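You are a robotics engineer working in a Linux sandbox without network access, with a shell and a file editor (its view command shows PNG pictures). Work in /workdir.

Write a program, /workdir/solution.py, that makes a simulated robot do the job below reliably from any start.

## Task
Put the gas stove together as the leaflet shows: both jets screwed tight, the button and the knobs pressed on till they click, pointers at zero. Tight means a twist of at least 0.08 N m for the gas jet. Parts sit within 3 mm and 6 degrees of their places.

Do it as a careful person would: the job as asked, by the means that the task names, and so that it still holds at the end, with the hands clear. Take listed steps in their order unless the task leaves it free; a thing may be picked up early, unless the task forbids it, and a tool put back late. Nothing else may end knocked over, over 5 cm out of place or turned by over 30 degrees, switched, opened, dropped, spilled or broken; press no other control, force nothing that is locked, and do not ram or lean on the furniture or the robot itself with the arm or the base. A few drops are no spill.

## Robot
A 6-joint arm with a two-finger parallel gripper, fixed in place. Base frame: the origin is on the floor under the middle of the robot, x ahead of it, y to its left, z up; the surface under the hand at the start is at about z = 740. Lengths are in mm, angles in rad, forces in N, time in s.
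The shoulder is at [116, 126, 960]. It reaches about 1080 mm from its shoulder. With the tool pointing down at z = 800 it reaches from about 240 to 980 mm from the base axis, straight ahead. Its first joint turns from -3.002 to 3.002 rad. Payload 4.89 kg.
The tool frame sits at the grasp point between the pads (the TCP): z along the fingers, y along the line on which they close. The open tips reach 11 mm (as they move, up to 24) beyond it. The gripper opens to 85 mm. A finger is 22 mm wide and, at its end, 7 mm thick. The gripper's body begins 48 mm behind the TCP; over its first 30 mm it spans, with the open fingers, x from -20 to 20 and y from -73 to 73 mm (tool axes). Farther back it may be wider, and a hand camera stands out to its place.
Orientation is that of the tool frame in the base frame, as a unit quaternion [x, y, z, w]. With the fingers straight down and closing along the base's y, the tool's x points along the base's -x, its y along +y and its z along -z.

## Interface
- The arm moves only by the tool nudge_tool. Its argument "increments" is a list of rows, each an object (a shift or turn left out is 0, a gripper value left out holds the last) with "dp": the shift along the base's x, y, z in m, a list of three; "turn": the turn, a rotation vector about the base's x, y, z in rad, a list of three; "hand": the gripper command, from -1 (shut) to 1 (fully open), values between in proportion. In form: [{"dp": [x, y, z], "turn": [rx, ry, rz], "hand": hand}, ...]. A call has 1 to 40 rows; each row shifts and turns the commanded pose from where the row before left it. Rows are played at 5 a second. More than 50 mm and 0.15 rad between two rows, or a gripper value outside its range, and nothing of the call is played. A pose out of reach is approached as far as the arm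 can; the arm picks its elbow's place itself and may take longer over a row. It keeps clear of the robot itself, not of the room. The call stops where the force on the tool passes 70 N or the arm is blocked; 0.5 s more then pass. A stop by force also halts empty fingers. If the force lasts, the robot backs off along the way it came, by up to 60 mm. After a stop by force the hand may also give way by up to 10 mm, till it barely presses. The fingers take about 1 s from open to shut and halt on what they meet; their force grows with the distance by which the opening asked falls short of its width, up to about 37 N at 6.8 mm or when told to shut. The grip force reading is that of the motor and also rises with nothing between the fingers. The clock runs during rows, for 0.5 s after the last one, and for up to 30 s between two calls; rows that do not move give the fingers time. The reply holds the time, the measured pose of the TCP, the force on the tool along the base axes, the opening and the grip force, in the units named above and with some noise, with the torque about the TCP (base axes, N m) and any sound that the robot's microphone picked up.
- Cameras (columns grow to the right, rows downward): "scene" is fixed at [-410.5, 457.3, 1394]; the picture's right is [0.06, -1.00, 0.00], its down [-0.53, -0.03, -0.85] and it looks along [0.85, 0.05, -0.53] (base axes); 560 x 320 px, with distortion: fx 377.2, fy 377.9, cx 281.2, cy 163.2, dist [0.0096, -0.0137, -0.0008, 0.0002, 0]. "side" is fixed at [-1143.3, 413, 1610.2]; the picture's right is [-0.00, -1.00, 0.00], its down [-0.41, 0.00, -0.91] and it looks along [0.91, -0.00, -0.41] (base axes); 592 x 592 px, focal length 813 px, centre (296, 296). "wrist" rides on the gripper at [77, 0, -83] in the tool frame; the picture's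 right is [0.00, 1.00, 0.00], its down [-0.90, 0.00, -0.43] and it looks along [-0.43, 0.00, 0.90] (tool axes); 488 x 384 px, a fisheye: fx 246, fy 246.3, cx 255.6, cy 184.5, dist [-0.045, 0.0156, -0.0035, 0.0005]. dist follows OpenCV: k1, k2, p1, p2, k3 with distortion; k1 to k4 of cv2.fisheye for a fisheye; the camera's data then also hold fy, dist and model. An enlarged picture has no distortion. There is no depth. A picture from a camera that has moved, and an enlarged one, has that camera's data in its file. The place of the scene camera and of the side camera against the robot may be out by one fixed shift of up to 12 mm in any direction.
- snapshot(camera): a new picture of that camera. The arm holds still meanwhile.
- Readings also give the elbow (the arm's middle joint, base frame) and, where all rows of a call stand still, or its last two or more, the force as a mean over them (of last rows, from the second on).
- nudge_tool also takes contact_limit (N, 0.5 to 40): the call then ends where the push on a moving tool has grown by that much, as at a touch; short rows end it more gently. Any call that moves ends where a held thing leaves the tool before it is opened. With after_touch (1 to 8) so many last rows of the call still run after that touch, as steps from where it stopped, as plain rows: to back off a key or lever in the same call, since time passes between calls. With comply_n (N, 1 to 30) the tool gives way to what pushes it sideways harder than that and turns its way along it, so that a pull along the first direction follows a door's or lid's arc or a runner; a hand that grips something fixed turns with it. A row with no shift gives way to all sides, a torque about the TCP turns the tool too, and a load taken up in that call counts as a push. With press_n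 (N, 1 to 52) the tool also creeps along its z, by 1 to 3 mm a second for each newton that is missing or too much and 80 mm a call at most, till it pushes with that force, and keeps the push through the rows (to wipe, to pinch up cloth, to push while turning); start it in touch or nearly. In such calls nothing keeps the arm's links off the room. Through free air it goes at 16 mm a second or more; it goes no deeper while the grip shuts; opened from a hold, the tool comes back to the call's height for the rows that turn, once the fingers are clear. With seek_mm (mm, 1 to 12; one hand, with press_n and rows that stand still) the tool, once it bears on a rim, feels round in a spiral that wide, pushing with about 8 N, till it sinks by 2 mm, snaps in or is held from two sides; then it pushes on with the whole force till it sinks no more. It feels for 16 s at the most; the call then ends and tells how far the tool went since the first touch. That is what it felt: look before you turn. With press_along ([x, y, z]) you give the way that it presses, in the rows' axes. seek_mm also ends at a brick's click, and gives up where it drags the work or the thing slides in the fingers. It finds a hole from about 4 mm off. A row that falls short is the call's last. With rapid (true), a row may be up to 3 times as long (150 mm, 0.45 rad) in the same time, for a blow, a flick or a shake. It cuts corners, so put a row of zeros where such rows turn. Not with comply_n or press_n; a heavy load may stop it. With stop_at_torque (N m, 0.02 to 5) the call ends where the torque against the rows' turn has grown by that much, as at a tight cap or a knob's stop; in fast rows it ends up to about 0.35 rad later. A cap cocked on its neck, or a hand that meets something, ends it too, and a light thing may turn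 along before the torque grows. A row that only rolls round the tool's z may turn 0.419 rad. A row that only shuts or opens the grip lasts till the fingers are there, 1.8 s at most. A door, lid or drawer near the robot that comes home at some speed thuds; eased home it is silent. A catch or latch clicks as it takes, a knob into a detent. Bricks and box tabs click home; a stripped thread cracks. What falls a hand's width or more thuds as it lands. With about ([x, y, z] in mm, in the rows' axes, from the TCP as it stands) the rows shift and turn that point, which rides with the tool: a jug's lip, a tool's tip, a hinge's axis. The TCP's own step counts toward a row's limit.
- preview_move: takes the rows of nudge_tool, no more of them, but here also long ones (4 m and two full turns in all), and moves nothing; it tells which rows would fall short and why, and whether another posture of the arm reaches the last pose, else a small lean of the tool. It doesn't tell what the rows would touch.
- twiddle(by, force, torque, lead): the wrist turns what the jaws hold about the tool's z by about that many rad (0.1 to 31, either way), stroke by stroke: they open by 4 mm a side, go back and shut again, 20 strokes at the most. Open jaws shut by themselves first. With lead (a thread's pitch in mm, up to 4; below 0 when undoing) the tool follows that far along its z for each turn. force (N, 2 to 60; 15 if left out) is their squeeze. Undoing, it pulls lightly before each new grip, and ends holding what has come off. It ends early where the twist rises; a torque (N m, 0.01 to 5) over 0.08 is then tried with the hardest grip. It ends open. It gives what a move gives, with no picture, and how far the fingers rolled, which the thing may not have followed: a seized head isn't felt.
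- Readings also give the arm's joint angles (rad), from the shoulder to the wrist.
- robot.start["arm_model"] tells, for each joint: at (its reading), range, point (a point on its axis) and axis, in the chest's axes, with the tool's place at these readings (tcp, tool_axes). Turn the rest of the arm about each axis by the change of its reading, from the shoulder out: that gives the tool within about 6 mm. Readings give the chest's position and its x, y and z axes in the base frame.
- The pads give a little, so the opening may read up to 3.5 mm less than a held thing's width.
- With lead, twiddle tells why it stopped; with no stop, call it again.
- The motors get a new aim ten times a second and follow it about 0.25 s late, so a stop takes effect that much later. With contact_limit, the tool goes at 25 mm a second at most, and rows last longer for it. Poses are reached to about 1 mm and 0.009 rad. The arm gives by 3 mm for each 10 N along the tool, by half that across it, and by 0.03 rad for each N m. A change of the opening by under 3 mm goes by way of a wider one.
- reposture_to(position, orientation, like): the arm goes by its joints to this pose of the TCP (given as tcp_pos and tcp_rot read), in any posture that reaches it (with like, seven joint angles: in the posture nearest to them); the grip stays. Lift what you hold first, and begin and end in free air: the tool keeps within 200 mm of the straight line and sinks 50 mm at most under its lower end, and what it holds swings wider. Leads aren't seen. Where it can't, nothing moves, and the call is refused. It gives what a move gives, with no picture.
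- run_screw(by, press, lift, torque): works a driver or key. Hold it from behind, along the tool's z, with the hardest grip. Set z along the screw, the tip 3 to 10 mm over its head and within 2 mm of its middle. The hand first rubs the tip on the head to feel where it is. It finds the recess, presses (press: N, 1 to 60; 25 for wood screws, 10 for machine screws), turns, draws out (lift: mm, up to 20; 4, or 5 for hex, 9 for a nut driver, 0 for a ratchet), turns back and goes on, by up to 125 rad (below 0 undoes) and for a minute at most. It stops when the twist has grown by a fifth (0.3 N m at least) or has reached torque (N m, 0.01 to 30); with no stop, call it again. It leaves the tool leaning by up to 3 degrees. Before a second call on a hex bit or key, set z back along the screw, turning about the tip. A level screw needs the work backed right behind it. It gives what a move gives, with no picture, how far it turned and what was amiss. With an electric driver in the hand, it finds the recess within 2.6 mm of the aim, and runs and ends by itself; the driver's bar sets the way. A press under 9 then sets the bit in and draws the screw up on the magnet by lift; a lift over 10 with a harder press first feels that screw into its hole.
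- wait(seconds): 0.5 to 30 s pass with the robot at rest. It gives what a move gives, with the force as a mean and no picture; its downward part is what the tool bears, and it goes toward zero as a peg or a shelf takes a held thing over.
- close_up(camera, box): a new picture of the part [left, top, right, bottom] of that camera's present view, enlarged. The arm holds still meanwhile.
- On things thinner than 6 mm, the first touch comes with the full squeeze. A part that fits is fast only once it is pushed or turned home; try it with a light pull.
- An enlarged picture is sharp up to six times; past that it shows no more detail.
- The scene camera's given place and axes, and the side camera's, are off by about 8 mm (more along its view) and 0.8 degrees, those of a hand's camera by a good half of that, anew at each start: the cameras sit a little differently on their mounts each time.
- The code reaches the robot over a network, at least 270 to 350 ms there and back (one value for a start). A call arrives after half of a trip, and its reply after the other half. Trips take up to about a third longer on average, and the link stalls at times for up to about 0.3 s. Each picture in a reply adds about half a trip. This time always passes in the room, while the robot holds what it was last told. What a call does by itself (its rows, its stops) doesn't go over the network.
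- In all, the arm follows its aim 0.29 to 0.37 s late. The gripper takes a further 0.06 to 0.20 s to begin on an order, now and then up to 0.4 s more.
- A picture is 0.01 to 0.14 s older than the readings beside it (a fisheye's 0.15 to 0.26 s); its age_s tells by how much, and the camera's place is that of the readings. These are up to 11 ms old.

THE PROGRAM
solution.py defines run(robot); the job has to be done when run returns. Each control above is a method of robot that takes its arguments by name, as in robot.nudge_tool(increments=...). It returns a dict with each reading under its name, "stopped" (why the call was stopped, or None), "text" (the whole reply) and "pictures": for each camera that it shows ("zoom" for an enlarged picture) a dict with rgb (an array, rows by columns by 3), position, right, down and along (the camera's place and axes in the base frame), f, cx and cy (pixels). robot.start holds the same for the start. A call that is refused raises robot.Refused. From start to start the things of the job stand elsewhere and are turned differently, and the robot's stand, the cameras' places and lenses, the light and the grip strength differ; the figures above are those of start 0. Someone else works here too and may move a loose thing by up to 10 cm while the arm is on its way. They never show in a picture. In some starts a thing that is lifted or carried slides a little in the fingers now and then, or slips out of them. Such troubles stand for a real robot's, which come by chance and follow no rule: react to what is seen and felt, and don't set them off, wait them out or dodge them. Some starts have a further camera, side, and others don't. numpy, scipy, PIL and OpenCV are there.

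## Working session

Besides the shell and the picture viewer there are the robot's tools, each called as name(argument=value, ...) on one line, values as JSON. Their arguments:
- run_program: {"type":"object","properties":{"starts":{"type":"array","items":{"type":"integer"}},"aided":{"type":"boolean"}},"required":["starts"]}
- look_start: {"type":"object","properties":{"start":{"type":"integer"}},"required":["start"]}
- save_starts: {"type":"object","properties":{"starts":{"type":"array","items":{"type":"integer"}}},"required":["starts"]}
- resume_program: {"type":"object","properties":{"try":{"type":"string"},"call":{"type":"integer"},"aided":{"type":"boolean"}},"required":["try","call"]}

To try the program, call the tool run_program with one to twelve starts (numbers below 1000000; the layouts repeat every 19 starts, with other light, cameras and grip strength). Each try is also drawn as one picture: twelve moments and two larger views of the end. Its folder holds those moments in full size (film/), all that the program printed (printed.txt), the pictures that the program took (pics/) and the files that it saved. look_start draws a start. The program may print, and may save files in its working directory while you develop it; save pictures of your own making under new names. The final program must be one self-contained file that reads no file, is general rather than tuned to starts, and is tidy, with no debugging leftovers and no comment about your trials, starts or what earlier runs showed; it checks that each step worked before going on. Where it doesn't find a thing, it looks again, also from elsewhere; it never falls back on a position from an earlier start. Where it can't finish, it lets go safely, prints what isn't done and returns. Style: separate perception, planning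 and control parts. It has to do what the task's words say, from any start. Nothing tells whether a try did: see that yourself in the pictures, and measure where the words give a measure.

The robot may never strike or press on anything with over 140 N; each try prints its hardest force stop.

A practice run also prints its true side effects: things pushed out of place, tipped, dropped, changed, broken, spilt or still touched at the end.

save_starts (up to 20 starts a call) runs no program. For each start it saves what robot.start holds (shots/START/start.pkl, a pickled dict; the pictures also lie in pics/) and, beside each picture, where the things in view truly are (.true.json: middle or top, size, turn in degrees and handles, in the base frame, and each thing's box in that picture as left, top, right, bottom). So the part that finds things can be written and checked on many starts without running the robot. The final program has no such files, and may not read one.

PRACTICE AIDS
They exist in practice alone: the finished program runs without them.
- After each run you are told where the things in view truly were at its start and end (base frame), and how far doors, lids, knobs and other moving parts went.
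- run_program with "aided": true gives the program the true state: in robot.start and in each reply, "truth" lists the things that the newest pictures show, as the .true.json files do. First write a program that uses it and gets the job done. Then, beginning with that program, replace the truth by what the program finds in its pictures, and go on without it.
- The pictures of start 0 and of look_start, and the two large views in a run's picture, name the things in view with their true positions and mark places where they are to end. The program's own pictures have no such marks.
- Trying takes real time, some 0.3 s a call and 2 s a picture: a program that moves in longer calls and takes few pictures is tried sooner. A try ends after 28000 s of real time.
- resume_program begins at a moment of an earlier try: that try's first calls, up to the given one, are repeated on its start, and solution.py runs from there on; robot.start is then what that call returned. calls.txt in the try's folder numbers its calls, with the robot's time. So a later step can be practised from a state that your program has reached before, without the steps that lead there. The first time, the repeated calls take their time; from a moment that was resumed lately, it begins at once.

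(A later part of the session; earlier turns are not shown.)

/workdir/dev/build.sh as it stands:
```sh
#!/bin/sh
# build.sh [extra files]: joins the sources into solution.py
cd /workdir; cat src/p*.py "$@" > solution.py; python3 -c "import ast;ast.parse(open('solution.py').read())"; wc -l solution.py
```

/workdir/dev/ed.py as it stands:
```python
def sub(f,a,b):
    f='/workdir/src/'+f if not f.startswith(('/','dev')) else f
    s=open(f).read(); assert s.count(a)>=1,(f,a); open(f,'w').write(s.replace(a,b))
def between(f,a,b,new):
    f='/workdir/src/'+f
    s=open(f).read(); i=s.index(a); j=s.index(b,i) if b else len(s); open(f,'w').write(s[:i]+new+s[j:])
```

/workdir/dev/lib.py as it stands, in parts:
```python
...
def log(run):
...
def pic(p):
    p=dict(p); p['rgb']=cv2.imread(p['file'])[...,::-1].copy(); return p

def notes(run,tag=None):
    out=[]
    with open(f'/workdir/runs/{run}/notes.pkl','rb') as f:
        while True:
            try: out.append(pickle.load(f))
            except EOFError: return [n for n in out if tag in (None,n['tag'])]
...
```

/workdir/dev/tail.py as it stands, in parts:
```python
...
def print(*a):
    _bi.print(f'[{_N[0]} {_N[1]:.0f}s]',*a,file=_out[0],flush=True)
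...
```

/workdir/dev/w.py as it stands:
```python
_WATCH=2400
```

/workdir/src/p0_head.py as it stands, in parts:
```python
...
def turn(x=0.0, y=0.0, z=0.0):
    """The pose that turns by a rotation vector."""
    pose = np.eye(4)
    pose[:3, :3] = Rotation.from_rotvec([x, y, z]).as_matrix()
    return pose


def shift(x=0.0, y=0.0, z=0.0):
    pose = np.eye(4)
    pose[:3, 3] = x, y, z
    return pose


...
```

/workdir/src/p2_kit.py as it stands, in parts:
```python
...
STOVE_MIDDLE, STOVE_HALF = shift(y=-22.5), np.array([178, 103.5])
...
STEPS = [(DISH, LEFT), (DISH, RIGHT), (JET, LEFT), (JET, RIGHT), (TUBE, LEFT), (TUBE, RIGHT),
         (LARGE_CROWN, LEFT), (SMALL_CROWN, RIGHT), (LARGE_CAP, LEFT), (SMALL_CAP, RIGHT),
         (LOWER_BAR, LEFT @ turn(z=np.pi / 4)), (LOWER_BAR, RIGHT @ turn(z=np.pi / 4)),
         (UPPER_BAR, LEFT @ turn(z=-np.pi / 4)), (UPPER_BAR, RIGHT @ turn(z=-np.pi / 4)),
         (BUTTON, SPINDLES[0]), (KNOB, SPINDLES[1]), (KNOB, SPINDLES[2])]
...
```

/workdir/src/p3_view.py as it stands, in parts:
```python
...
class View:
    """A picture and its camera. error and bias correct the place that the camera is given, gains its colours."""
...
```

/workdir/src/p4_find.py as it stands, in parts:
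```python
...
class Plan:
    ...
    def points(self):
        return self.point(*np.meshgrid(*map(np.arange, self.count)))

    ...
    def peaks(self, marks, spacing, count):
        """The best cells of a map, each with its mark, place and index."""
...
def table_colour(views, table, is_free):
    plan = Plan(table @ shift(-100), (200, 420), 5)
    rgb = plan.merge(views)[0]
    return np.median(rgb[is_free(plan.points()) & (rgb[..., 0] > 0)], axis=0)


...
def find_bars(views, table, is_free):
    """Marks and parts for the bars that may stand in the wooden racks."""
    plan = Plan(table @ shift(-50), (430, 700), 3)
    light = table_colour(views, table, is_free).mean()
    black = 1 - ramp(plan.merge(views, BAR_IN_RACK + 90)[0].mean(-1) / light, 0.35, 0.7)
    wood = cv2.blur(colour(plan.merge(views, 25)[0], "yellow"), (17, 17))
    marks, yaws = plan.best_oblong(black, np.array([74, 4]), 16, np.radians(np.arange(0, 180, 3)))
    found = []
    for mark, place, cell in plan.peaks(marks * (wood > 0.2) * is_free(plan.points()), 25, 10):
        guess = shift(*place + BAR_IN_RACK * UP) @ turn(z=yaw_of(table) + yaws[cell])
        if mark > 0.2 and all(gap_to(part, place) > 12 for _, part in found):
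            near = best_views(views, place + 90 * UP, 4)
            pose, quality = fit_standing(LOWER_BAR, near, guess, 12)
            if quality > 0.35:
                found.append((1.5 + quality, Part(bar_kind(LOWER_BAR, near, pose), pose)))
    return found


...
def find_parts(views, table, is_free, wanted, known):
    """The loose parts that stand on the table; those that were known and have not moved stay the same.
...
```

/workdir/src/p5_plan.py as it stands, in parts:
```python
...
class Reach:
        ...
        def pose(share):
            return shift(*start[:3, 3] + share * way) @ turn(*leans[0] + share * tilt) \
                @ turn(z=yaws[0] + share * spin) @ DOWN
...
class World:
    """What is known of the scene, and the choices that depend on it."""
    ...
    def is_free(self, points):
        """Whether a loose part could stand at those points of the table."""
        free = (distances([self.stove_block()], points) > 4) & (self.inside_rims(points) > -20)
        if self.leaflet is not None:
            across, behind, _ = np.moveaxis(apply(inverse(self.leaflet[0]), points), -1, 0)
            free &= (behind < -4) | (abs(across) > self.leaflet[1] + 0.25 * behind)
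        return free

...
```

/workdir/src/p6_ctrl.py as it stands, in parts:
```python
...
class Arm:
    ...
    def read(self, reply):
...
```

```bash
cd /workdir; cat src/p7_job.py
```

```text
class Job:
    """Finds the stove and its parts and does the leaflet's steps one after the other."""

    def __init__(self, robot):
        self.robot = robot
        self.arm = Arm(robot)
        self.eye = Eye(robot, self.arm)
        self.world = World(self.arm.reach)
        self.perch = raised(self.arm.aim, TABLE_GUESS + 360 - self.arm.aim[2, 3])
        self.wrong_guesses = []     # at the stove's place
        self.specks = None      # of the enamel, in the stove's frame
        self.first = None       # the world as it was first seen, and the views of it
        self.stale = False      # the stove seems to have moved
        self.fallen = False     # some part has fallen
        self.part = None        # the part in the hand, with the pose that it was taken from
        self.held = None        # its pose in the tool's frame
        self.width = None       # its width between the pads

    def travel(self, goal):
        """Goes over all obstacles to the goal, with the part or else with open fingers."""
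        if self.part is None:
            way, opening = self.world.route(self.arm.aim, goal, OPEN), OPEN
        else:
            way, opening = self.world.route(self.arm.aim, goal, self.width, part_balls(self.part.kind, self.held)), None
        self.arm.move(*way, opening=opening, settle=True)

    # ------------------------------------------------------------ looking round

    def spot_the_stove(self):
        """The rough pose of the stove's middle: from the scene camera, or else from all cameras as the hand turns."""
        arm, cameras = self.arm, self.robot.start["pictures"]
        plan = Plan(shift(z=TABLE_GUESS + STOVE_HEIGHT), (1100, 1100), 8)
        if self.world.stove is None:
            arm.move(self.perch, opening=OPEN, settle=True)
        else:
            self.travel(self.perch)
        found = [spot_stove(View(cameras["scene"]), plan)]
        for yaw in (0, 1.3, -1.3, None):
            found = [(mark, middle) for mark, middle in found
                     if mark > 0.4 and all(np.linalg.norm((middle - old)[:2, 3]) > 200 for old in self.wrong_guesses)]
            if found:
                return max(found, key=lambda entry: entry[0])[1]
            if yaw is not None:
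                arm.move(self.perch @ turn(z=yaw), settle=True)
                found = [spot_stove(View(self.robot.snapshot(camera=name)["pictures"][name]), plan) for name in cameras]
        self.wrong_guesses.clear()
        raise Setback("the stove is nowhere to be seen")

    def overview(self):
        """Pictures of the whole table from high above."""
        table, views = self.world.table, []
        for near, side in ((1, -1), (1, 0), (1, 1), (0, 1), (0, 0), (0, -1)):
            target = apply(table, (150 - 350 * near, 390 * side, 0))
            place = apply(table, (30 - 270 * near, 190 * side, 440))
            for _ in range(3):
                tool = aimed(place, target, yaw_of(table))
                place = place + (self.arm.reach.within(tool, 30) - tool)[:3, 3]
            self.travel(self.arm.reach.within(aimed(place, target, yaw_of(table))))
            views += [self.eye.whole(), self.eye.close(target, 0.9 * np.linalg.norm(target - place))]
        return views

    def study_stove(self, middle):
        """Looks at the stove from many sides, to find the camera's true mount and the stove's pose."""
        pictures, tools = [], []
        for along, roll, lean_x, lean_y, distance in (
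                (0, 0, -0.1, 0, 380), (-60, 0, -0.45, 0.2, 230), (60, 0, 0.1, -0.2, 230),
                (0, -1.1, 0.1, 0.3, 270), (-70, -2.2, -0.15, 0, 210), (60, -2.2, -0.45, -0.1, 300),
                (60, -0.7, -0.3, -0.35, 220), (0, 1.1, 0.1, -0.3, 320), (70, 2.2, -0.15, 0, 210),
                (-60, 1.6, -0.4, 0.3, 230)):
            target = apply(middle, (along, 0, 0))
            yaw = self.arm.reach.yaw_for(target, roll)
            for upright in (1, 0.5, 0):
                place = target + distance * unit(apply(turn(z=yaw), (lean_x * upright, lean_y * upright, 1)))
                tool = aimed(place, target, yaw)
                posture = self.arm.reach.solve(tool)
                if posture.spare > 15 and posture.room > 0 and self.world.is_clear(tool, OPEN, margin=35):
                    self.travel(tool)
                    pictures.append(self.eye.close(target, max(190, distance * 0.85)).picture)
                    tools.append(self.arm.pose)
                    break
        self.eye.mount, self.eye.bias = fit_mount(pictures, tools)
        found = calibrate([View(picture, bias=self.eye.bias, gains=self.eye.gains) for picture in pictures], middle)
        if found is None or found[2] > 0.5:
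            raise Setback("the pictures of the stove don't agree")
        self.eye.error, specks, _ = found
        middle = raised(middle, specks[0, 2] - middle[2, 3])
        stove, quality = fit_stove([self.eye.view(picture) for picture in pictures], middle)
        if quality < 0.45:
            raise Setback("the stove's sockets are not where they should be")
        self.set_stove(stove)
        self.specks = apply(inverse(stove), specks)

    def set_stove(self, stove):
        x, y, z = (stove @ STOVE_MIDDLE)[:3, 3]
        self.world.stove = stove
        self.world.table = shift(x, y, z - STOVE_HEIGHT) @ turn(z=np.arctan2(y, x))

    def prepare(self):
        world = self.world
        middle = self.spot_the_stove()
        self.set_stove(middle @ inverse(STOVE_MIDDLE))
        views = self.overview()
        plan = Plan(middle, (320, 320), 4)
        mark, closer = max((spot_stove(view, plan) for view in views[2::6]), key=lambda found: found[0])
        if mark < 0.3:
            self.wrong_guesses.append(middle)
            raise Setback("the stove is not where it seemed to be")
        self.set_stove(closer @ inverse(STOVE_MIDDLE))
        grey = table_colour(views, world.table, world.is_free)
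        self.eye.gains = self.eye.gains * grey.mean() / grey
        world.leaflet = find_leaflet(views, world.table)
        self.study_stove(closer)
        views = [self.eye.view(view.picture) for view in views]
        world.leaflet = find_leaflet(views, world.table) or world.leaflet
        world.rims = find_rims(views, world.table)
        self.take_stock(views)
        self.first = replace(world, loose=[replace(part) for part in world.loose], seated=[]), views

    def take_stock(self, views, lost=None):
        """Finds the parts that are still to go on, but for one of the kind lost."""
        world = self.world
        known, strays = ([part for part in world.loose if part.stray == stray] for stray in (False, True))
        wanted = Counter(kind for kind, _ in STEPS[len(world.seated):]) - Counter([lost, *(part.kind for part in strays)])
        world.loose = list(strays)
        for part in find_parts(views, world.table, world.is_free, list(wanted.elements()), known):
            part.stray = self.fallen and part not in known
            if part in known or all(np.linalg.norm((part.middle - stray.middle)[:2]) > 20 for stray in strays):
                world.loose.append(part)
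        world.note_racks()

    def look_at(self, target, size, towards=UP, distance=240):
        """An enlarged picture of the target from about that direction."""
        self.travel(self.world.lookout(target, distance, towards, self.arm.aim))
        return self.eye.close(target, size)

    def look_round(self, part, target, size):
        """Enlarged pictures from three sides of a part near the target; a standing bar is seen from its flank."""
        table, flank = self.world.table, part.pose[:3, 1]
        yaws = yaw_of(table) + np.pi + 2.1 * np.arange(3)
        if part.kind in BARS and part.upright:
            x, y, _ = flank * np.sign(flank @ (table - part.pose)[:3, 3])
            yaws = np.arctan2(y, x) + np.array([-0.9, 0.9, np.pi])
        return [self.look_at(target, size, UP + 0.7 * side, np.clip(1.4 * size, 220, 330)) for side in outward(yaws)]

    def find_stove_again(self):
        middle = self.world.stove @ STOVE_MIDDLE
        for _ in range(3):
            view = self.look_at(middle[:3, 3], 300, distance=300)
            for half in (0, np.pi):
                stove = follow_stove(view, middle @ turn(z=half) @ inverse(STOVE_MIDDLE), self.specks, 24)
                if stove is not None:
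                    self.stale = False
                    return self.set_stove(stove)
            middle = spot_stove(self.eye.whole(), Plan(middle, (320, 320), 4))[1]
        raise Setback("the stove cannot be made out")

    # ------------------------------------------------------------ finding a part

    def measure(self, part, home):
        """Measures a standing part from close by. Tells whether it is there, and puts its kind right."""
        kind, world = part.kind, self.world
        middle, size = apply(part.pose, (0, 0, kind.height * 0.6)), kind.span + 45
        if kind in BARS:
            across = part.pose[:3, 1] * np.sign(part.pose[:3, 1] @ (world.table - part.pose)[:3, 3])
            views = [self.look_at(middle, size, 0.6 * across + UP, 300)]
        else:
            self.travel(raised(self.plan_grasp(part, home).tool, HOVER))
            views = [self.eye.close(middle, size)]
        kinds = (JET, BUTTON) if kind in (JET, BUTTON) else (kind,)
        fits = {one: fit_standing(one, views, part.pose, 10) for one in kinds}
        if max(quality for _, quality in fits.values()) < 0.62:
            views = [self.look_at(middle, size)] + (views if kind in BARS else [])
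            fits = {one: fit_standing(one, views, part.pose, 10) for one in kinds}
        kind = max(fits, key=lambda one: fits[one][1])
        pose, quality = fits[kind]
        if quality < 0.55:
            return False
        part.kind = bar_kind(kind, views, pose) if kind in BARS else kind
        part.pose, part.sure = pose, True
        return True

    def examine(self, part, reach=0):
        """Measures a part that may lie anyhow within reach of its pose, until it shows where it was last found.

        Tells whether it is there, and puts its kind right.
        """
        world = self.world
        for _ in range(4):
            kind, before = part.kind, part.middle
            places = world.resting_places(kind, before, max(reach, 12 + kind.size / 5))
            if len(places) == 0:
                break
            target = places.mean(0) if reach else before
            views = self.look_round(part, target, kind.size + 2 * max(reach, 25))
            kinds = (JET, BUTTON) if kind in (JET, BUTTON) and not part.sure else (kind,)
            fits = {one: fit_fallen(one, views, places, part.pose, world.is_vacant) for one in kinds}
            part.kind = max(fits, key=lambda one: fits[one][1])
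            part.pose, quality = fits[part.kind]
            if quality < 0.48:
                break
            if reach == 0 and np.linalg.norm(part.middle - before) < 12:
                if kind in BARS:
                    part.kind = bar_kind(kind, views, part.pose)
                part.sure = True
                return quality > (0.48 if kind is KNOB else 0.62 if kind in BARS and not part.upright else 0.55)
            reach = 0
        return False

    def inspect(self, part, home):
        """Measures a loose part afresh, and forgets it if it is not there. Tells whether it is."""
        world = self.world
        if part.stray:
            world.loose.remove(part)
            if not self.examine(part):
                return False
            world.loose.append(part)
            if part.upright and part.kind not in BARS:
                part.pose = world.levelled(part)
                self.measure(part, home)
        elif not self.measure(part, home):
            world.loose.remove(part)
            return False
        return True

    def search(self, kind, hints):
        """Looks all over the table for a part that has got away; hints are poses that it may be near."""
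        world, views = self.world, self.overview()
        self.take_stock(views, lost=kind)
        leads = [(mark, shift(*place), 15 + kind.size / 4)
                 for mark, place in world.odd_spots(views, kind, *self.first) if mark > 0.25]
        leads += [(0.5, hint, 55) for hint in hints]
        tried = []
        for _, pose, reach in sorted(leads, key=lambda lead: -lead[0])[:8]:
            part = Part(kind, pose, sure=True, stray=True)
            if all(np.linalg.norm((pose - other)[:2, 3]) > 15 for other in tried):
                tried.append(pose)
                if self.examine(part, reach):
                    world.loose.append(part)
                    if part.kind is kind:
                        return

    def find(self, kind, home):
        """A loose part of that kind, freshly measured."""
        world, doubts = self.world, []
        for look_again in (None, lambda: self.take_stock(self.overview()), lambda: self.search(kind, doubts)):
            if look_again:
                look_again()
            while choices := [part for part in world.loose if part.kind is kind] or \
                    [part for part in world.loose if part.kind is LOOKALIKE.get(kind) and not part.sure]:
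                part = min(choices, key=lambda part: (not part.stray, np.linalg.norm((part.pose - home)[:2, 3])))
                doubts.append(part.pose)
                if not self.inspect(part, home):
                    print(f"the {kind.name} is not where it was seen")
                    break
                if part.kind is kind:
                    return part
        raise Lost(f"no {kind.name} is to be seen")

    # ------------------------------------------------------------ taking it

    def plan_grasp(self, part, home):
        grasp = self.world.grasp(part, home, self.arm.aim) if part.upright else self.world.rescue(part)
        if grasp is None:
            raise Setback(f"the {part.kind.name} is out of reach")
        return grasp

    def take(self, part, home):
        arm, world, kind = self.arm, self.world, part.kind
        tool, self.width = self.plan_grasp(part, home)
        world.failed.append(tool)
        opening, above = self.width + 2 * SPARE, kind.height - kind.tips + 8
        before = shift(*above * part.pose[:3, 2]) @ tool if part.upright else tool @ shift(z=-28)
        way = world.route(arm.aim, raised(before, HOVER - above if part.upright else 45), OPEN)
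        if part.stray:
            arm.move(*way[:-1], opening=opening)
            if any(arm.feel(goal, 8, 5) > 0.5 for goal in (way[-1], before)):
                raise Setback(f"the hand met something over the {kind.name}")
            way = []
        arm.move(*way, before, opening=opening, settle=True)
        arm.align()
        if arm.feel(tool, 5, 4) > (3.5 if part.stray else 0.5):
            raise Setback(f"the fingers met something on their way to the {kind.name}")
        arm.ease()
        arm.grip(0)
        if not self.grips():
            arm.grip(opening)
            raise Setback(f"the fingers did not shut on the {kind.name}")
        miss = inverse(arm.pose) @ tool
        held = shift(miss[0, 3], 0, miss[2, 3]) @ turn(y=rotvec(miss)[1]) @ inverse(tool) @ part.pose
        out = part.pose[:3, 2] if tilt_of(part.pose) < 0.5 else UP
        if part.stray and arm.feel(shift(*10 * out) @ arm.aim, 14, 3) > 0.5:
            arm.move(tool)
            arm.grip(opening)
            raise Setback(f"the {kind.name} is stuck")
        world.loose.remove(part)
        self.part, self.held = part, held
        arm.move(shift(*30 * out) @ arm.aim, step=12)

    def grips(self):
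        return self.width - 4 < self.arm.width < self.width + 2.5

    def check_grip(self):
        if not self.grips():
            raise Setback(f"the {self.part.kind.name} has slipped in the fingers")

    def check_hold(self):
        """Measures how the part lies in the fingers; a bar shows only edge-on there."""
        kind = self.part.kind
        self.check_grip()
        if kind not in BARS:
            view = self.eye.close(kind.middle(self.arm.pose @ self.held), kind.span + 25)
            self.held, quality = fit_held(kind, view, self.arm.pose, self.held)
            if quality < 0.4:
                raise Setback(f"the {kind.name} lies askew in the fingers")

    def let_go(self):
        """Opens the fingers without a push on the part, and draws them back."""
        arm = self.arm
        self.part = None
        arm.ease()
        arm.grip(self.width + 2 * SPARE)
        arm.move(arm.reach.within(arm.aim @ shift(z=-RETREAT), 3), step=10)

    def set_down(self):
        """Stands the held part on the table. A bar comes down beside the stove and is then leant against it."""
        arm, kind = self.arm, self.part.kind
        tool = self.world.standing(kind, self.held, self.width)[1]
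        aside = self.world.off_the_wall(kind, tool @ self.held)
        self.world.failed.append(tool)
        self.travel(raised(shift(*aside) @ tool, 60))
        if arm.feel(raised(shift(*aside) @ tool, -8), 3, 2.5) > 20 and "reach" in arm.stop:
            raise Setback(f"the arm cannot set the {kind.name} down there")
        self.world.failed.pop()
        if aside.any():
            arm.ease()
            arm.move(raised(arm.aim, 2), settle=True)
            arm.feel(shift(*-1.3 * aside) @ arm.aim, 2, 0.66)
            arm.feel(raised(arm.aim, -8), 3, 1.5)
        self.world.loose.append(Part(kind, arm.pose @ self.held, sure=True, stray=True))
        self.let_go()

    def fetch(self, kind, home):
        """Takes a part of that kind so that it can go home, first standing it up if it has fallen."""
        for _ in range(5):
            part = self.find(kind, home)
            self.take(part, home)
            if part.upright:
                return
            self.set_down()
        raise Setback(f"the {kind.name} does not stand up")

    # ------------------------------------------------------------ putting it on

    def check_stove(self):
        """Makes sure that the stove has stayed in its place, or follows it."""
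        for size, reach in ((200, 8), (280, 24)):
            view = self.eye.close(apply(self.arm.pose, (60, 0, 40)), size)
            stove = follow_stove(view, self.world.stove, self.specks, reach)
            if stove is not None:
                return self.set_stove(stove)
        self.stale = True
        raise Setback("the stove is not where it was")

    def feet(self, home):
        """Where the two ends of the held part's underside are, in the frame of its home."""
        ends = np.outer((-1, 1), (self.part.kind.half_length, 0, 0))
        return apply(inverse(home) @ self.arm.pose @ self.held, ends)

    def height_over(self, home):
        return self.feet(home)[:, 2].max()

    def insert(self, home, pitch=0.0):
        """Lowers the held part into its home, pitched at first if asked, and lets it find its way in."""
        arm, kind = self.arm, self.part.kind

        def at(height, share=1.0):
            return home @ shift(z=height) @ turn(y=pitch * share) @ inverse(self.held)

        dip = kind.half_length * abs(pitch)
        top, low = kind.lead + 4 + dip, max(5, dip + 0.5)
        arm.move(at(top), step=20, settle=True)
        arm.align()
        arm.play([at(height) for height in np.arange(top - 1.5, low, -1.5)]
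                 + [at(low * share, share) for share in np.linspace(1, 0, 6)] + [at(-1.2, 0), at(-2.5, 0)],
                 contact_limit=3)
        self.check_grip()
        if self.height_over(home) > 1.2:
            arm.press(4, comply_n=1 if kind in BARS else 2)
        feet = self.feet(home)
        if np.ptp(feet[:, 2]) > 1.5 and feet[:, 2].min() < 2:
            pivot, slope = home @ shift(*min(feet, key=lambda foot: foot[2])), unit(feet[1] - feet[0])[2]
            arm.press(4, [pivot @ turn(y=slope * share) @ inverse(pivot) @ arm.aim for share in np.linspace(0, 1, 8)],
                      comply_n=1)

    def seat(self, home):
        """Puts a part that only rests in its place into it. Tells whether it went home."""
        kind, pitch = self.part.kind, 0.0
        if kind is UPPER_BAR:
            view = self.eye.close(apply(home, (0, 0, 60)), 190)
            pitch = fit_lean(view, home @ turn(z=np.pi / 2))[0] @ home[:3, 0] / 78
        self.insert(home, pitch)
        if self.height_over(home) > 1.5:
            self.arm.press(8, **(dict(comply_n=1) if kind in BARS else dict(seek_mm=3)))
        return self.height_over(home) < (7 if kind in BARS else 2)

    def click(self, home):
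        """Presses a knob or the button onto its spindle. Tells whether it clicked."""
        arm = self.arm
        arm.sounds.clear()
        self.insert(home)
        for force in (12, 15, 22):
            if arm.has_heard_click() or self.height_over(home) < -3:
                break
            arm.press(force, **(dict(seek_mm=3) if self.height_over(home) > 4 and force > 12 else dict(comply_n=3)))
        return arm.has_heard_click()

    def screw(self, home):
        """Starts the jet's thread without letting go, then turns it stroke by stroke. Tells whether it took."""
        arm = self.arm
        self.insert(home)
        if self.height_over(home) > 5.5:
            arm.press(6, seek_mm=2)
        if self.height_over(home) > 5.5:
            return False
        axis = shift(*(arm.pose @ self.held)[:3, 3])
        room = ROLL_LIMIT - arm.reach.solve(arm.pose).roll
        arm.press(4, [axis @ turn(z=-angle) @ inverse(axis) @ arm.aim for angle in np.arange(0.14, room, 0.14)])
        arm.ease()
        arm.grip(JET.width + 8)
        centred = home @ grip_on(JET, arm.reach.yaw_for(home[:3, 3], 0) - yaw_of(home), 0, 0, 0)
        arm.move(raised(centred, (arm.pose - centred)[2, 3]), settle=True)
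        arm.align()
        for _ in range(4):
            arm.twiddle(by=31, force=20, torque=0.14, lead=1.0)
            if "torque asked" in arm.stop:
                return True
        raise Setback("the gas jet does not get tight")

    def is_home(self, kind, home):
        """Looks whether the part sits in its home: from where the hand is, and in doubt from all round."""
        def shows(views, least):
            pose, quality = fit_seated(kind, views, home)
            return quality > least and is_at(kind, pose, home)

        middle = kind.middle(home)
        return (kind not in BARS and shows([self.eye.close(middle, kind.span + 40)], 0.65)) \
            or shows(self.look_round(Part(kind, home), middle, kind.size + 30), 0.5)

    def put_on(self, kind, place):
        """Fetches a part, brings it to its place on the stove and fastens it there."""
        arm, world = self.arm, self.world
        self.fetch(kind, world.home(kind, place))
        fasten = {JET: self.screw, KNOB: self.click, BUTTON: self.click}.get(kind, self.seat)
        for _ in range(2):
            yaw = world.seating(kind, self.held, world.home(kind, place), roll=-2.6 if kind is JET else None)[1]
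            stance = place @ turn(z=yaw)
            self.travel(world.over(kind, world.home(kind, stance), self.held))
            self.check_stove()
            self.check_hold()
            if fasten(world.home(kind, stance)):
                break
        else:
            raise Setback(f"the {kind.name} does not go home")
        world.seated.append((kind, place))
        self.let_go()
        arm.move(arm.reach.within(raised(arm.aim, 45), 8), opening=OPEN, settle=True)

    def mount(self, step):
        """Does that step of the leaflet and checks it."""
        world, (kind, place) = self.world, STEPS[step]
        if len(world.seated) == step:
            self.put_on(kind, place)
        home = world.home(kind, place)
        if not self.is_home(kind, home):
            world.seated.pop()
            world.loose.append(Part(kind, home, sure=True, stray=True))
            raise Setback(f"the {kind.name} does not sit in its place")
        world.failed.clear()

    # ------------------------------------------------------------ the whole job

    def get_clear(self):
        """Rises after a setback, sets down what is still held, and gives the part that has fallen, if any."""
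        arm = self.arm
        last = arm.pose
        arm.move(arm.reach.within(raised(arm.aim @ shift(z=-20), 35), 8), step=15)
        if self.part is not None and arm.opening == 0 and arm.width > 2.5:
            self.set_down()
        part, self.part = self.part, None
        return part, last

    def recover(self):
        part, last = self.get_clear()
        if self.stale:
            self.find_stove_again()
        if part is not None:
            self.fallen = True
            self.search(part.kind, self.world.landings(part, last @ self.held))

    def persist(self, step, *arguments):
        """Tries a step until it works or keeps failing. Tells whether it worked."""
        setbacks = Counter()
        for _ in range(14):
            try:
                if setbacks:
                    self.recover()
                step(*arguments)
                return True
            except (Setback, self.robot.Refused, ValueError, np.linalg.LinAlgError) as setback:
                print(setback)
                setbacks[str(setback)[:30]] += 1
                if setbacks[str(setback)[:30]] >= getattr(setback, "tries", 3):
                    break
        return False

    def withdraw(self):
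        self.get_clear()
        self.arm.move(self.arm.reach.within(raised(self.arm.aim, max(0, TABLE_GUESS + 330 - self.arm.aim[2, 3]))))

    def run(self):
        if self.persist(self.prepare):
            for step in range(len(STEPS)):
                if not self.persist(self.mount, step):
                    break
        self.persist(self.withdraw)
        missing = [kind.name for kind, _ in STEPS[len(self.world.seated):]]
        print("not done: " + ", ".join(missing) if missing else "the stove is put together")


def run(robot):
    Job(robot).run()
```

```bash
cd /workdir; python3 - <<'E'
exec(open('dev/ed.py').read())
sub('p4_find.py','plan.peaks(marks * (wood > 0.2) * is_free(plan.points()), 25, 10)','plan.peaks(marks * (wood > 0.25) * is_free(plan.points()), 25, 30)')
E
cat > /tmp/k3.py <<'E'
exec(open('/workdir/dev/lib.py').read())
for st in (19,20,21,22,23,24,36):
    run='028_start%d'%st; L=log(run); n=notes(run,'take_stock')[0]; eye=n['eye']
    ps=[pic(list(L[c][2]['pictures'].values())[0]) for c in range(1,22) if L[c][2].get('pictures')][:12]
    x,y,z=(n['stove']@STOVE_MIDDLE)[:3,3]; table=shift(x,y,z-46)@turn(z=np.arctan2(y,x))
    W=World(None,table,n['stove']); g=table_colour([View(p) for p in ps],table,W.is_free); W.leaflet,W.rims=n['leaflet'],n['rims']
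    views=[View(p,eye[2],eye[1],g.mean()/g) for p in ps]
    t=time.time()
    b=find_bars(views,table,W.is_free); t1=time.time()
    parts=find_parts(views,table,W.is_free,[k for k,_ in STEPS],[])
    d=[min(np.linalg.norm(p.pose[:2,3]-q[:2,3]) for p in parts if p.kind.name==k) if any(p.kind.name==k for p in parts) else 999 for k,q in n['loose']]
    print(st,len(parts),len(n['loose']),[(round(m-1.5,2),p.kind.name[0]) for m,p in b],np.round(d).astype(int).tolist(),'%.1f %.1f'%(t1-t,time.time()-t1))
E
python3 /tmp/k3.py
```

```text
19 17 17 [(np.float64(0.79), 'l'), (np.float64(0.8), 'l'), (np.float64(0.74), 'u'), (np.float64(0.62), 'u')] [0, 0, 0, 0, 0, 0, 0, 0, 0, 0, 0, 0, 0, 0, 0, 0, 0] 1.3 3.3
20 17 17 [(np.float64(0.86), 'l'), (np.float64(0.78), 'u'), (np.float64(0.74), 'u'), (np.float64(0.85), 'l'), (np.float64(0.43), 'l'), (np.float64(0.43), 'l')] [0, 0, 0, 0, 0, 0, 0, 0, 0, 2, 0, 0, 2, 0, 0, 1, 1] 1.4 3.6
21 17 17 [(np.float64(0.85), 'l'), (np.float64(0.7), 'u'), (np.float64(0.81), 'l'), (np.float64(0.72), 'u')] [0, 0, 0, 0, 0, 0, 0, 0, 0, 0, 0, 0, 0, 0, 0, 6, 2] 1.5 3.6
22 17 17 [(np.float64(0.73), 'u'), (np.float64(0.83), 'u'), (np.float64(0.79), 'u'), (np.float64(0.89), 'l'), (np.float64(0.41), 'l')] [0, 0, 0, 0, 0, 0, 0, 0, 1, 0, 0, 0, 0, 0, 0, 0, 0] 1.3 3.5
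23 17 17 [(np.float64(0.79), 'l'), (np.float64(0.81), 'u'), (np.float64(0.83), 'l'), (np.float64(0.48), 'l'), (np.float64(0.53), 'u')] [0, 0, 0, 0, 0, 0, 0, 0, 0, 0, 0, 0, 0, 0, 0, 0, 0] 1.3 3.5
24 17 17 [(np.float64(0.79), 'l'), (np.float64(0.81), 'l'), (np.float64(0.59), 'u'), (np.float64(0.7), 'u')] [0, 0, 0, 0, 0, 0, 0, 0, 0, 0, 0, 0, 0, 0, 0, 0, 0] 1.3 3.5
36 17 17 [(np.float64(0.86), 'l'), (np.float64(0.78), 'u'), (np.float64(0.84), 'l'), (np.float64(0.69), 'u'), (np.float64(0.53), 'l')] [0, 1, 0, 1, 0, 0, 0, 0, 2, 0, 1, 2, 2, 2, 0, 0, 0] 1.2 4.0
```

```bash
cd /workdir; cp -r src src_bak4; dev/build.sh dev/w.py dev/tail.py
```

```text
2258 solution.py
```

run_program(starts=[25,26,27,28,29,30,31,54])

```text
start 25: the program ran to its end; ended at 1204 s after 454 calls; force stops 0; side effects: none; picture: runs/031_start25/film.png
truly, at the start (base frame, mm): gas stove body middle [609.0, 17.0, 775.0], turned -94.0 degrees; drip dish middle [703.0, 295.0, 749.0], turned -92.0 degrees; mixer tube middle [408.0, 2.0, 760.0], turned 163.0 degrees; large flame crown middle [402.0, 253.0, 752.0], turned 8.0 degrees; large burner cap middle [529.0, 417.0, 747.0], turned 107.0 degrees; lower pan bar middle [695.0, 398.0, 793.0], turned -6.0 degrees; upper pan bar middle [699.0, 438.0, 793.0], turned -6.0 degrees; drip dish middle [760.0, -276.0, 749.0], turned -81.0 degrees; mixer tube middle [613.0, -493.0, 760.0], turned -133.0 degrees; small flame crown middle [419.0, -399.0, 752.0], turned -128.0 degrees; small burner cap middle [398.0, -128.0, 747.0], turned -116.0 degrees; lower pan bar middle [595.0, -398.0, 793.0], turned 1.0 degrees; upper pan bar middle [596.0, -438.0, 793.0], turned 1.0 degrees; gas jet middle [503.0, 259.0, 748.0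], turned 58.0 degrees; stove knob middle [613.0, 257.0, 753.0], turned 79.0 degrees; gas jet middle [324.0, -224.0, 748.0], turned 18.0 degrees
truly, at the end (base frame, mm): gas stove body middle [609.0, 17.0, 775.0], turned -94.0 degrees; drip dish middle [628.0, 106.0, 795.0], turned -139.0 degrees; mixer tube middle [628.0, 106.0, 811.0], turned -170.0 degrees; large flame crown middle [628.0, 107.0, 835.0], turned -11.0 degrees; large burner cap middle [628.0, 106.0, 848.0], turned 53.0 degrees; lower pan bar middle [628.0, 106.0, 834.0], turned -49.0 degrees; upper pan bar middle [628.0, 106.0, 834.0], turned -139.0 degrees; drip dish middle [616.0, -73.0, 795.0], turned -41.0 degrees; mixer tube middle [617.0, -73.0, 811.0], turned -77.0 degrees; small flame crown middle [617.0, -73.0, 835.0], turned -88.0 degrees; small burner cap middle [617.0, -73.0, 848.0], turned -90.0 degrees; lower pan bar middle [617.0, -73.0, 834.0], turned -49.0 degrees; upper pan bar middle [617.0, -73.0, 834.0], turned 41.0 degrees; gas jet middle [628.0, 106.0, 811.0], turned 138.0 degrees; stove knob middle [533.0, 112.0, 803.0], turned -94.0 degrees; gas jet middle [617.0, -73.0, 811.0], turned -128.0 degrees

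start 26: the program ran to its end; ended at 1304 s after 464 calls; force stops 0; side effects: none; picture: runs/031_start26/film.png
truly, at the start (base frame, mm): gas stove body middle [28.0, 633.0, 775.0], turned 6.0 degrees; drip dish middle [-240.0, 701.0, 749.0], turned 5.0 degrees; mixer tube middle [-393.0, 450.0, 760.0], turned -68.0 degrees; large flame crown middle [-130.0, 312.0, 752.0], turned 95.0 degrees; large burner cap middle [35.0, 398.0, 747.0], turned 83.0 degrees; lower pan bar middle [-343.0, 730.0, 793.0], turned 94.0 degrees; upper pan bar middle [-383.0, 728.0, 793.0], turned 94.0 degrees; drip dish middle [305.0, 678.0, 749.0], turned -2.0 degrees; mixer tube middle [417.0, 561.0, 760.0], turned -49.0 degrees; small flame crown middle [268.0, 575.0, 752.0], turned 179.0 degrees; small burner cap middle [120.0, 367.0, 747.0], turned 80.0 degrees; lower pan bar middle [398.0, 778.0, 793.0], turned 87.0 degrees; upper pan bar middle [438.0, 776.0, 793.0], turned 87.0 degrees; gas jet middle [-77.0, 393.0, 748.0], turned 157.0 degrees; stove knob middle [-325.0, 568.0, 753.0], turned -71.0 degrees; gas jet middle [187.0, 446.0, 748.0], turned -4.0 degrees
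truly, at the end (base frame, mm): gas stove body middle [28.0, 633.0, 775.0], turned 6.0 degrees; drip dish middle [-63.0, 638.0, 795.0], turned 55.0 degrees; mixer tube middle [-63.0, 637.0, 811.0], turned -121.0 degrees; large flame crown middle [-63.0, 637.0, 835.0], turned 86.0 degrees; large burner cap middle [-63.0, 638.0, 848.0], turned 104.0 degrees; lower pan bar middle [-63.0, 638.0, 834.0], turned 51.0 degrees; upper pan bar middle [-63.0, 638.0, 834.0], turned 141.0 degrees; drip dish middle [117.0, 655.0, 795.0], turned 34.0 degrees; mixer tube middle [116.0, 655.0, 811.0], turned -28.0 degrees; small flame crown middle [117.0, 656.0, 835.0], turned -131.0 degrees; small burner cap middle [116.0, 655.0, 848.0], turned 102.0 degrees; lower pan bar middle [116.0, 656.0, 834.0], turned 51.0 degrees; upper pan bar middle [116.0, 655.0, 834.0], turned 141.0 degrees; gas jet middle [-63.0, 637.0, 811.0], turned -85.0 degrees; stove knob middle [-54.0, 543.0, 803.0], turned 6.0 degrees; gas jet middle [116.0, 655.0, 811.0], turned 171.0 degrees

start 27: the program ran to its end; ended at 1053 s after 385 calls; force stops 0; side effects: none; picture: runs/031_start27/film.png
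truly, at the start (base frame, mm): gas stove body middle [526.0, 483.0, 775.0], turned -45.0 degrees; drip dish middle [389.0, 725.0, 749.0], turned -53.0 degrees; mixer tube middle [341.0, 363.0, 760.0], turned 130.0 degrees; large flame crown middle [144.0, 658.0, 752.0], turned 134.0 degrees; large burner cap middle [214.0, 437.0, 747.0], turned 173.0 degrees; lower pan bar middle [324.0, 810.0, 793.0], turned 34.0 degrees; upper pan bar middle [301.0, 843.0, 793.0], turned 34.0 degrees; drip dish middle [766.0, 350.0, 749.0], turned -44.0 degrees; mixer tube middle [750.0, 465.0, 760.0], turned -114.0 degrees; small flame crown middle [728.0, 141.0, 752.0], turned -105.0 degrees; small burner cap middle [554.0, 90.0, 747.0], turned 137.0 degrees; lower pan bar middle [836.0, 262.0, 793.0], turned 26.0 degrees; upper pan bar middle [853.0, 226.0, 793.0], turned 26.0 degrees; gas jet middle [277.0, 494.0, 748.0], turned 62.0 degrees; stove knob middle [257.0, 685.0, 753.0], turned 117.0 degrees; gas jet middle [524.0, 267.0, 748.0], turned -164.0 degrees
truly, at the end (base frame, mm): gas stove body middle [526.0, 483.0, 775.0], turned -45.0 degrees; drip dish middle [472.0, 556.0, 795.0], turned -9.0 degrees; mixer tube middle [472.0, 557.0, 811.0], turned 159.0 degrees; large flame crown middle [472.0, 557.0, 835.0], turned 104.0 degrees; large burner cap middle [472.0, 557.0, 848.0], turned 158.0 degrees; lower pan bar middle [472.0, 557.0, 834.0], turned 0.0 degrees; upper pan bar middle [472.0, 556.0, 834.0], turned -90.0 degrees; drip dish middle [599.0, 429.0, 795.0], turned 30.0 degrees; mixer tube middle [599.0, 429.0, 811.0], turned -114.0 degrees; small flame crown middle [599.0, 429.0, 835.0], turned -75.0 degrees; small burner cap middle [599.0, 428.0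, 848.0], turned 167.0 degrees; lower pan bar middle [599.0, 429.0, 834.0], turned 0.0 degrees; upper pan bar middle [599.0, 429.0, 834.0], turned 90.0 degrees; gas jet middle [472.0, 556.0, 811.0], turned 164.0 degrees; stove knob middle [404.0, 489.0, 803.0], turned -45.0 degrees; gas jet middle [599.0, 429.0, 811.0], turned -31.0 degrees

start 28: the program ran to its end; ended at 1083 s after 420 calls; force stops 0; side effects: none; picture: runs/031_start28/film.png
truly, at the start (base frame, mm): gas stove body middle [586.0, -79.0, 775.0], turned -92.0 degrees; drip dish middle [710.0, 185.0, 749.0], turned -90.0 degrees; mixer tube middle [376.0, -90.0, 760.0], turned -124.0 degrees; large flame crown middle [524.0, 202.0, 752.0], turned 153.0 degrees; large burner cap middle [429.0, 247.0, 747.0], turned -36.0 degrees; lower pan bar middle [745.0, 307.0, 793.0], turned 4.0 degrees; upper pan bar middle [742.0, 347.0, 793.0], turned 4.0 degrees; drip dish middle [687.0, -342.0, 749.0], turned -171.0 degrees; mixer tube middle [717.0, -561.0, 760.0], turned -72.0 degrees; small flame crown middle [515.0, -573.0, 752.0], turned 178.0 degrees; small burner cap middle [260.0, -323.0, 747.0], turned -55.0 degrees; lower pan bar middle [684.0, -438.0, 793.0], turned -3.0 degrees; upper pan bar middle [682.0, -478.0, 793.0], turned -3.0 degrees; gas jet middle [372.0, 93.0, 748.0], turned -37.0 degrees; stove knob middle [611.0, 175.0, 753.0], turned -35.0 degrees; gas jet middle [452.0, -310.0, 748.0], turned 164.0 degrees
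truly, at the end (base frame, mm): gas stove body middle [586.0, -79.0, 775.0], turned -92.0 degrees; drip dish middle [603.0, 10.0, 795.0], turned -123.0 degrees; mixer tube middle [602.0, 11.0, 811.0], turned -66.0 degrees; large flame crown middle [603.0, 11.0, 835.0], turned 118.0 degrees; large burner cap middle [603.0, 10.0, 848.0], turned -69.0 degrees; lower pan bar middle [603.0, 10.0, 834.0], turned -47.0 degrees; upper pan bar middle [603.0, 10.0, 834.0], turned 43.0 degrees; drip dish middle [596.0, -169.0, 795.0], turned -170.0 degrees; mixer tube middle [596.0, -169.0, 811.0], turned -43.0 degrees; small flame crown middle [596.0, -169.0, 835.0], turned -154.0 degrees; small burner cap middle [596.0, -169.0, 848.0], turned -12.0 degrees; lower pan bar middle [596.0, -170.0, 834.0], turned -47.0 degrees; upper pan bar middle [596.0, -169.0, 834.0], turned 43.0 degrees; gas jet middle [603.0, 10.0, 811.0], turned 115.0 degrees; stove knob middle [508.0, 14.0, 803.0], turned -92.0 degrees; gas jet middle [596.0, -169.0, 811.0], turned -17.0 degrees

start 29: the program ran to its end; ended at 1246 s after 475 calls; force stops 0; side effects: none; picture: runs/031_start29/film.png
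truly, at the start (base frame, mm): gas stove body middle [628.0, 30.0, 775.0], turned -92.0 degrees; drip dish middle [649.0, 302.0, 749.0], turned -98.0 degrees; mixer tube middle [315.0, 266.0, 760.0], turned -136.0 degrees; large flame crown middle [347.0, 96.0, 752.0], turned -142.0 degrees; large burner cap middle [421.0, 379.0, 747.0], turned -8.0 degrees; lower pan bar middle [690.0, 406.0, 793.0], turned 3.0 degrees; upper pan bar middle [688.0, 445.0, 793.0], turned 3.0 degrees; drip dish middle [679.0, -233.0, 749.0], turned -96.0 degrees; mixer tube middle [515.0, -498.0, 760.0], turned -78.0 degrees; small flame crown middle [308.0, -426.0, 752.0], turned 55.0 degrees; small burner cap middle [403.0, -300.0, 747.0], turned 108.0 degrees; lower pan bar middle [691.0, -347.0, 793.0], turned 13.0 degrees; upper pan bar middle [699.0, -386.0, 793.0], turned 13.0 degrees; gas jet middle [478.0, 168.0, 748.0], turned -91.0 degrees; stove knob middle [457.0, 249.0, 753.0], turned 18.0 degrees; gas jet middle [380.0, -59.0, 748.0], turned 34.0 degrees
truly, at the end (base frame, mm): gas stove body middle [628.0, 30.0, 775.0], turned -92.0 degrees; drip dish middle [645.0, 119.0, 795.0], turned -55.0 degrees; mixer tube middle [645.0, 119.0, 811.0], turned -152.0 degrees; large flame crown middle [645.0, 120.0, 835.0], turned -145.0 degrees; large burner cap middle [645.0, 120.0, 848.0], turned -41.0 degrees; lower pan bar middle [645.0, 120.0, 834.0], turned -47.0 degrees; upper pan bar middle [645.0, 120.0, 834.0], turned 43.0 degrees; drip dish middle [638.0, -60.0, 795.0], turned -54.0 degrees; mixer tube middle [638.0, -61.0, 811.0], turned -35.0 degrees; small flame crown middle [638.0, -61.0, 835.0], turned 118.0 degrees; small burner cap middle [639.0,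 -61.0, 848.0], turned -167.0 degrees; lower pan bar middle [637.0, -61.0, 834.0], turned -47.0 degrees; upper pan bar middle [637.0, -60.0, 834.0], turned 43.0 degrees; gas jet middle [645.0, 120.0, 811.0], turned 72.0 degrees; stove knob middle [550.0, 124.0, 803.0], turned -92.0 degrees; gas jet middle [638.0, -60.0, 811.0], turned -167.0 degrees

start 30: the program ran to its end; ended at 1603 s after 583 calls; force stops 6, the hardest at 181 N; side effects: none; picture: runs/031_start30/film.png
truly, at the start (base frame, mm): gas stove body middle [641.0, 66.0, 775.0], turned -89.0 degrees; drip dish middle [715.0, 335.0, 749.0], turned -86.0 degrees; mixer tube middle [409.0, 270.0, 760.0], turned -58.0 degrees; large flame crown middle [304.0, 188.0, 752.0], turned 150.0 degrees; large burner cap middle [542.0, 374.0, 747.0], turned -143.0 degrees; lower pan bar middle [621.0, 465.0, 793.0], turned 3.0 degrees; upper pan bar middle [619.0, 505.0, 793.0], turned 3.0 degrees; drip dish middle [710.0, -194.0, 749.0], turned -89.0 degrees; mixer tube middle [459.0, -62.0, 760.0], turned -83.0 degrees; small flame crown middle [421.0, 195.0, 752.0], turned -122.0 degrees; small burner cap middle [297.0, -318.0, 747.0], turned -143.0 degrees; lower pan bar middle [649.0, -309.0, 793.0], turned 5.0 degrees; upper pan bar middle [652.0, -348.0, 793.0], turned 5.0 degrees; gas jet middle [420.0, 134.0, 748.0], turned 102.0 degrees; stove knob middle [618.0, 350.0, 753.0], turned -78.0 degrees; gas jet middle [415.0, -174.0, 748.0], turned -22.0 degrees
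truly, at the end (base frame, mm): gas stove body middle [641.0, 66.0, 775.0], turned -89.0 degrees; drip dish middle [653.0, 156.0, 795.0], turned -39.0 degrees; mixer tube middle [653.0, 156.0, 811.0], turned -71.0 degrees; large flame crown middle [653.0, 157.0, 835.0], turned 79.0 degrees; large burner cap middle [653.0, 156.0, 848.0], turned -172.0 degrees; lower pan bar middle [651.0, 155.0, 834.0], turned -44.0 degrees; upper pan bar middle [619.0, 505.0, 793.0], turned 3.0 degrees; drip dish middle [656.0, -24.0, 795.0], turned -13.0 degrees; mixer tube middle [657.0, -24.0, 811.0], turned -67.0 degrees; small flame crown middle [657.0, -24.0, 835.0], turned -150.0 degrees; small burner cap middle [656.0, -24.0, 848.0], turned -82.0 degrees; lower pan bar middle [718.0, -236.0, 743.0], turned 152.0 degrees; upper pan bar middle [652.0, -346.0, 793.0], turned 5.0 degrees; gas jet middle [653.0, 156.0, 811.0], turned -158.0 degrees; stove knob middle [618.0, 350.0, 753.0], turned -78.0 degrees; gas jet middle [656.0, -24.0, 811.0], turned 152.0 degrees

start 31: the program ran to its end; ended at 1114 s after 438 calls; force stops 0; side effects: none; picture: runs/031_start31/film.png
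truly, at the start (base frame, mm): gas stove body middle [601.0, 459.0, 775.0], turned -47.0 degrees; drip dish middle [427.0, 745.0, 749.0], turned -41.0 degrees; mixer tube middle [427.0, 238.0, 760.0], turned -85.0 degrees; large flame crown middle [401.0, 601.0, 752.0], turned -47.0 degrees; large burner cap middle [159.0, 482.0, 747.0], turned -62.0 degrees; lower pan bar middle [267.0, 713.0, 793.0], turned 45.0 degrees; upper pan bar middle [239.0, 741.0, 793.0], turned 45.0 degrees; drip dish middle [817.0, 307.0, 749.0], turned -42.0 degrees; mixer tube middle [459.0, 334.0, 760.0], turned -22.0 degrees; small flame crown middle [636.0, 62.0, 752.0], turned 99.0 degrees; small burner cap middle [1001.0, 157.0, 747.0], turned 107.0 degrees; lower pan bar middle [883.0, 241.0, 793.0], turned 39.0 degrees; upper pan bar middle [908.0, 210.0, 793.0], turned 39.0 degrees; gas jet middle [216.0, 395.0, 748.0], turned 123.0 degrees; stove knob middle [335.0, 650.0, 753.0], turned -101.0 degrees; gas jet middle [687.0, 242.0, 748.0], turned 37.0 degrees
truly, at the end (base frame, mm): gas stove body middle [600.0, 459.0, 775.0], turned -47.0 degrees; drip dish middle [549.0, 535.0, 795.0], turned -14.0 degrees; mixer tube middle [672.0, 402.0, 811.0], turned -73.0 degrees; large flame crown middle [549.0, 534.0, 835.0], turned -109.0 degrees; large burner cap middle [550.0, 535.0, 848.0], turned -138.0 degrees; lower pan bar middle [549.0, 534.0, 834.0], turned -2.0 degrees; upper pan bar middle [549.0, 535.0, 834.0], turned -92.0 degrees; drip dish middle [671.0, 403.0, 795.0], turned 29.0 degrees; mixer tube middle [550.0, 534.0, 811.0], turned -8.0 degrees; small flame crown middle [672.0, 403.0, 835.0], turned 127.0 degrees; small burner cap middle [671.0, 403.0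, 848.0], turned 120.0 degrees; lower pan bar middle [671.0, 402.0, 834.0], turned -2.0 degrees; upper pan bar middle [672.0, 402.0, 834.0], turned 88.0 degrees; gas jet middle [671.0, 402.0, 811.0], turned -118.0 degrees; stove knob middle [479.0, 470.0, 803.0], turned -48.0 degrees; stove knob middle [601.0, 338.0, 803.0], turned -47.0 degrees

start 54: the program ran to its end; ended at 1455 s after 526 calls; force stops 0; side effects: none; picture: runs/031_start54/film.png
truly, at the start (base frame, mm): gas stove body middle [416.0, 347.0, 775.0], turned -135.0 degrees; drip dish middle [382.0, 609.0, 749.0], turned 40.0 degrees; mixer tube middle [-53.0, 575.0, 760.0], turned -37.0 degrees; large flame crown middle [158.0, 581.0, 752.0], turned -68.0 degrees; large burner cap middle [416.0, 747.0, 747.0], turned -6.0 degrees; lower pan bar middle [196.0, 781.0, 793.0], turned 37.0 degrees; upper pan bar middle [172.0, 813.0, 793.0], turned 37.0 degrees; drip dish middle [494.0, 130.0, 749.0], turned 47.0 degrees; mixer tube middle [602.0, 480.0, 760.0], turned 21.0 degrees; small flame crown middle [686.0, 16.0, 752.0], turned -180.0 degrees; small burner cap middle [551.0, 19.0, 747.0], turned 160.0 degrees; lower pan bar middle [818.0, 317.0, 793.0], turned 62.0 degrees; upper pan bar middle [853.0, 298.0, 793.0], turned 62.0 degrees; gas jet middle [234.0, 398.0, 748.0], turned 170.0 degrees; stove knob middle [263.0, 652.0, 753.0], turned -108.0 degrees; gas jet middle [628.0, 310.0, 748.0], turned 28.0 degrees
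truly, at the end (base frame, mm): gas stove body middle [416.0, 346.0, 775.0], turned -135.0 degrees; drip dish middle [489.0, 400.0, 795.0], turned 85.0 degrees; mixer tube middle [361.0, 273.0, 811.0], turned -113.0 degrees; large flame crown middle [489.0, 402.0, 835.0], turned -113.0 degrees; large burner cap middle [489.0, 401.0, 848.0], turned 8.0 degrees; lower pan bar middle [361.0, 274.0, 834.0], turned 90.0 degrees; upper pan bar middle [362.0, 274.0, 834.0], turned 0.0 degrees; drip dish middle [361.0, 274.0, 795.0], turned 75.0 degrees; mixer tube middle [489.0, 401.0, 811.0], turned 21.0 degrees; small flame crown middle [362.0, 273.0, 835.0], turned -135.0 degrees; small burner cap middle [362.0, 273.0, 848.0], turned -155.0 degrees; lower pan bar middle [488.0, 400.0, 834.0], turned -90.0 degrees; upper pan bar middle [488.0, 400.0, 834.0], turned 0.0 degrees; gas jet middle [362.0, 273.0, 811.0], turned -144.0 degrees; stove knob middle [421.0, 468.0, 803.0], turned -135.0 degrees; stove knob middle [294.0, 340.0, 803.0], turned -135.0 degrees
```

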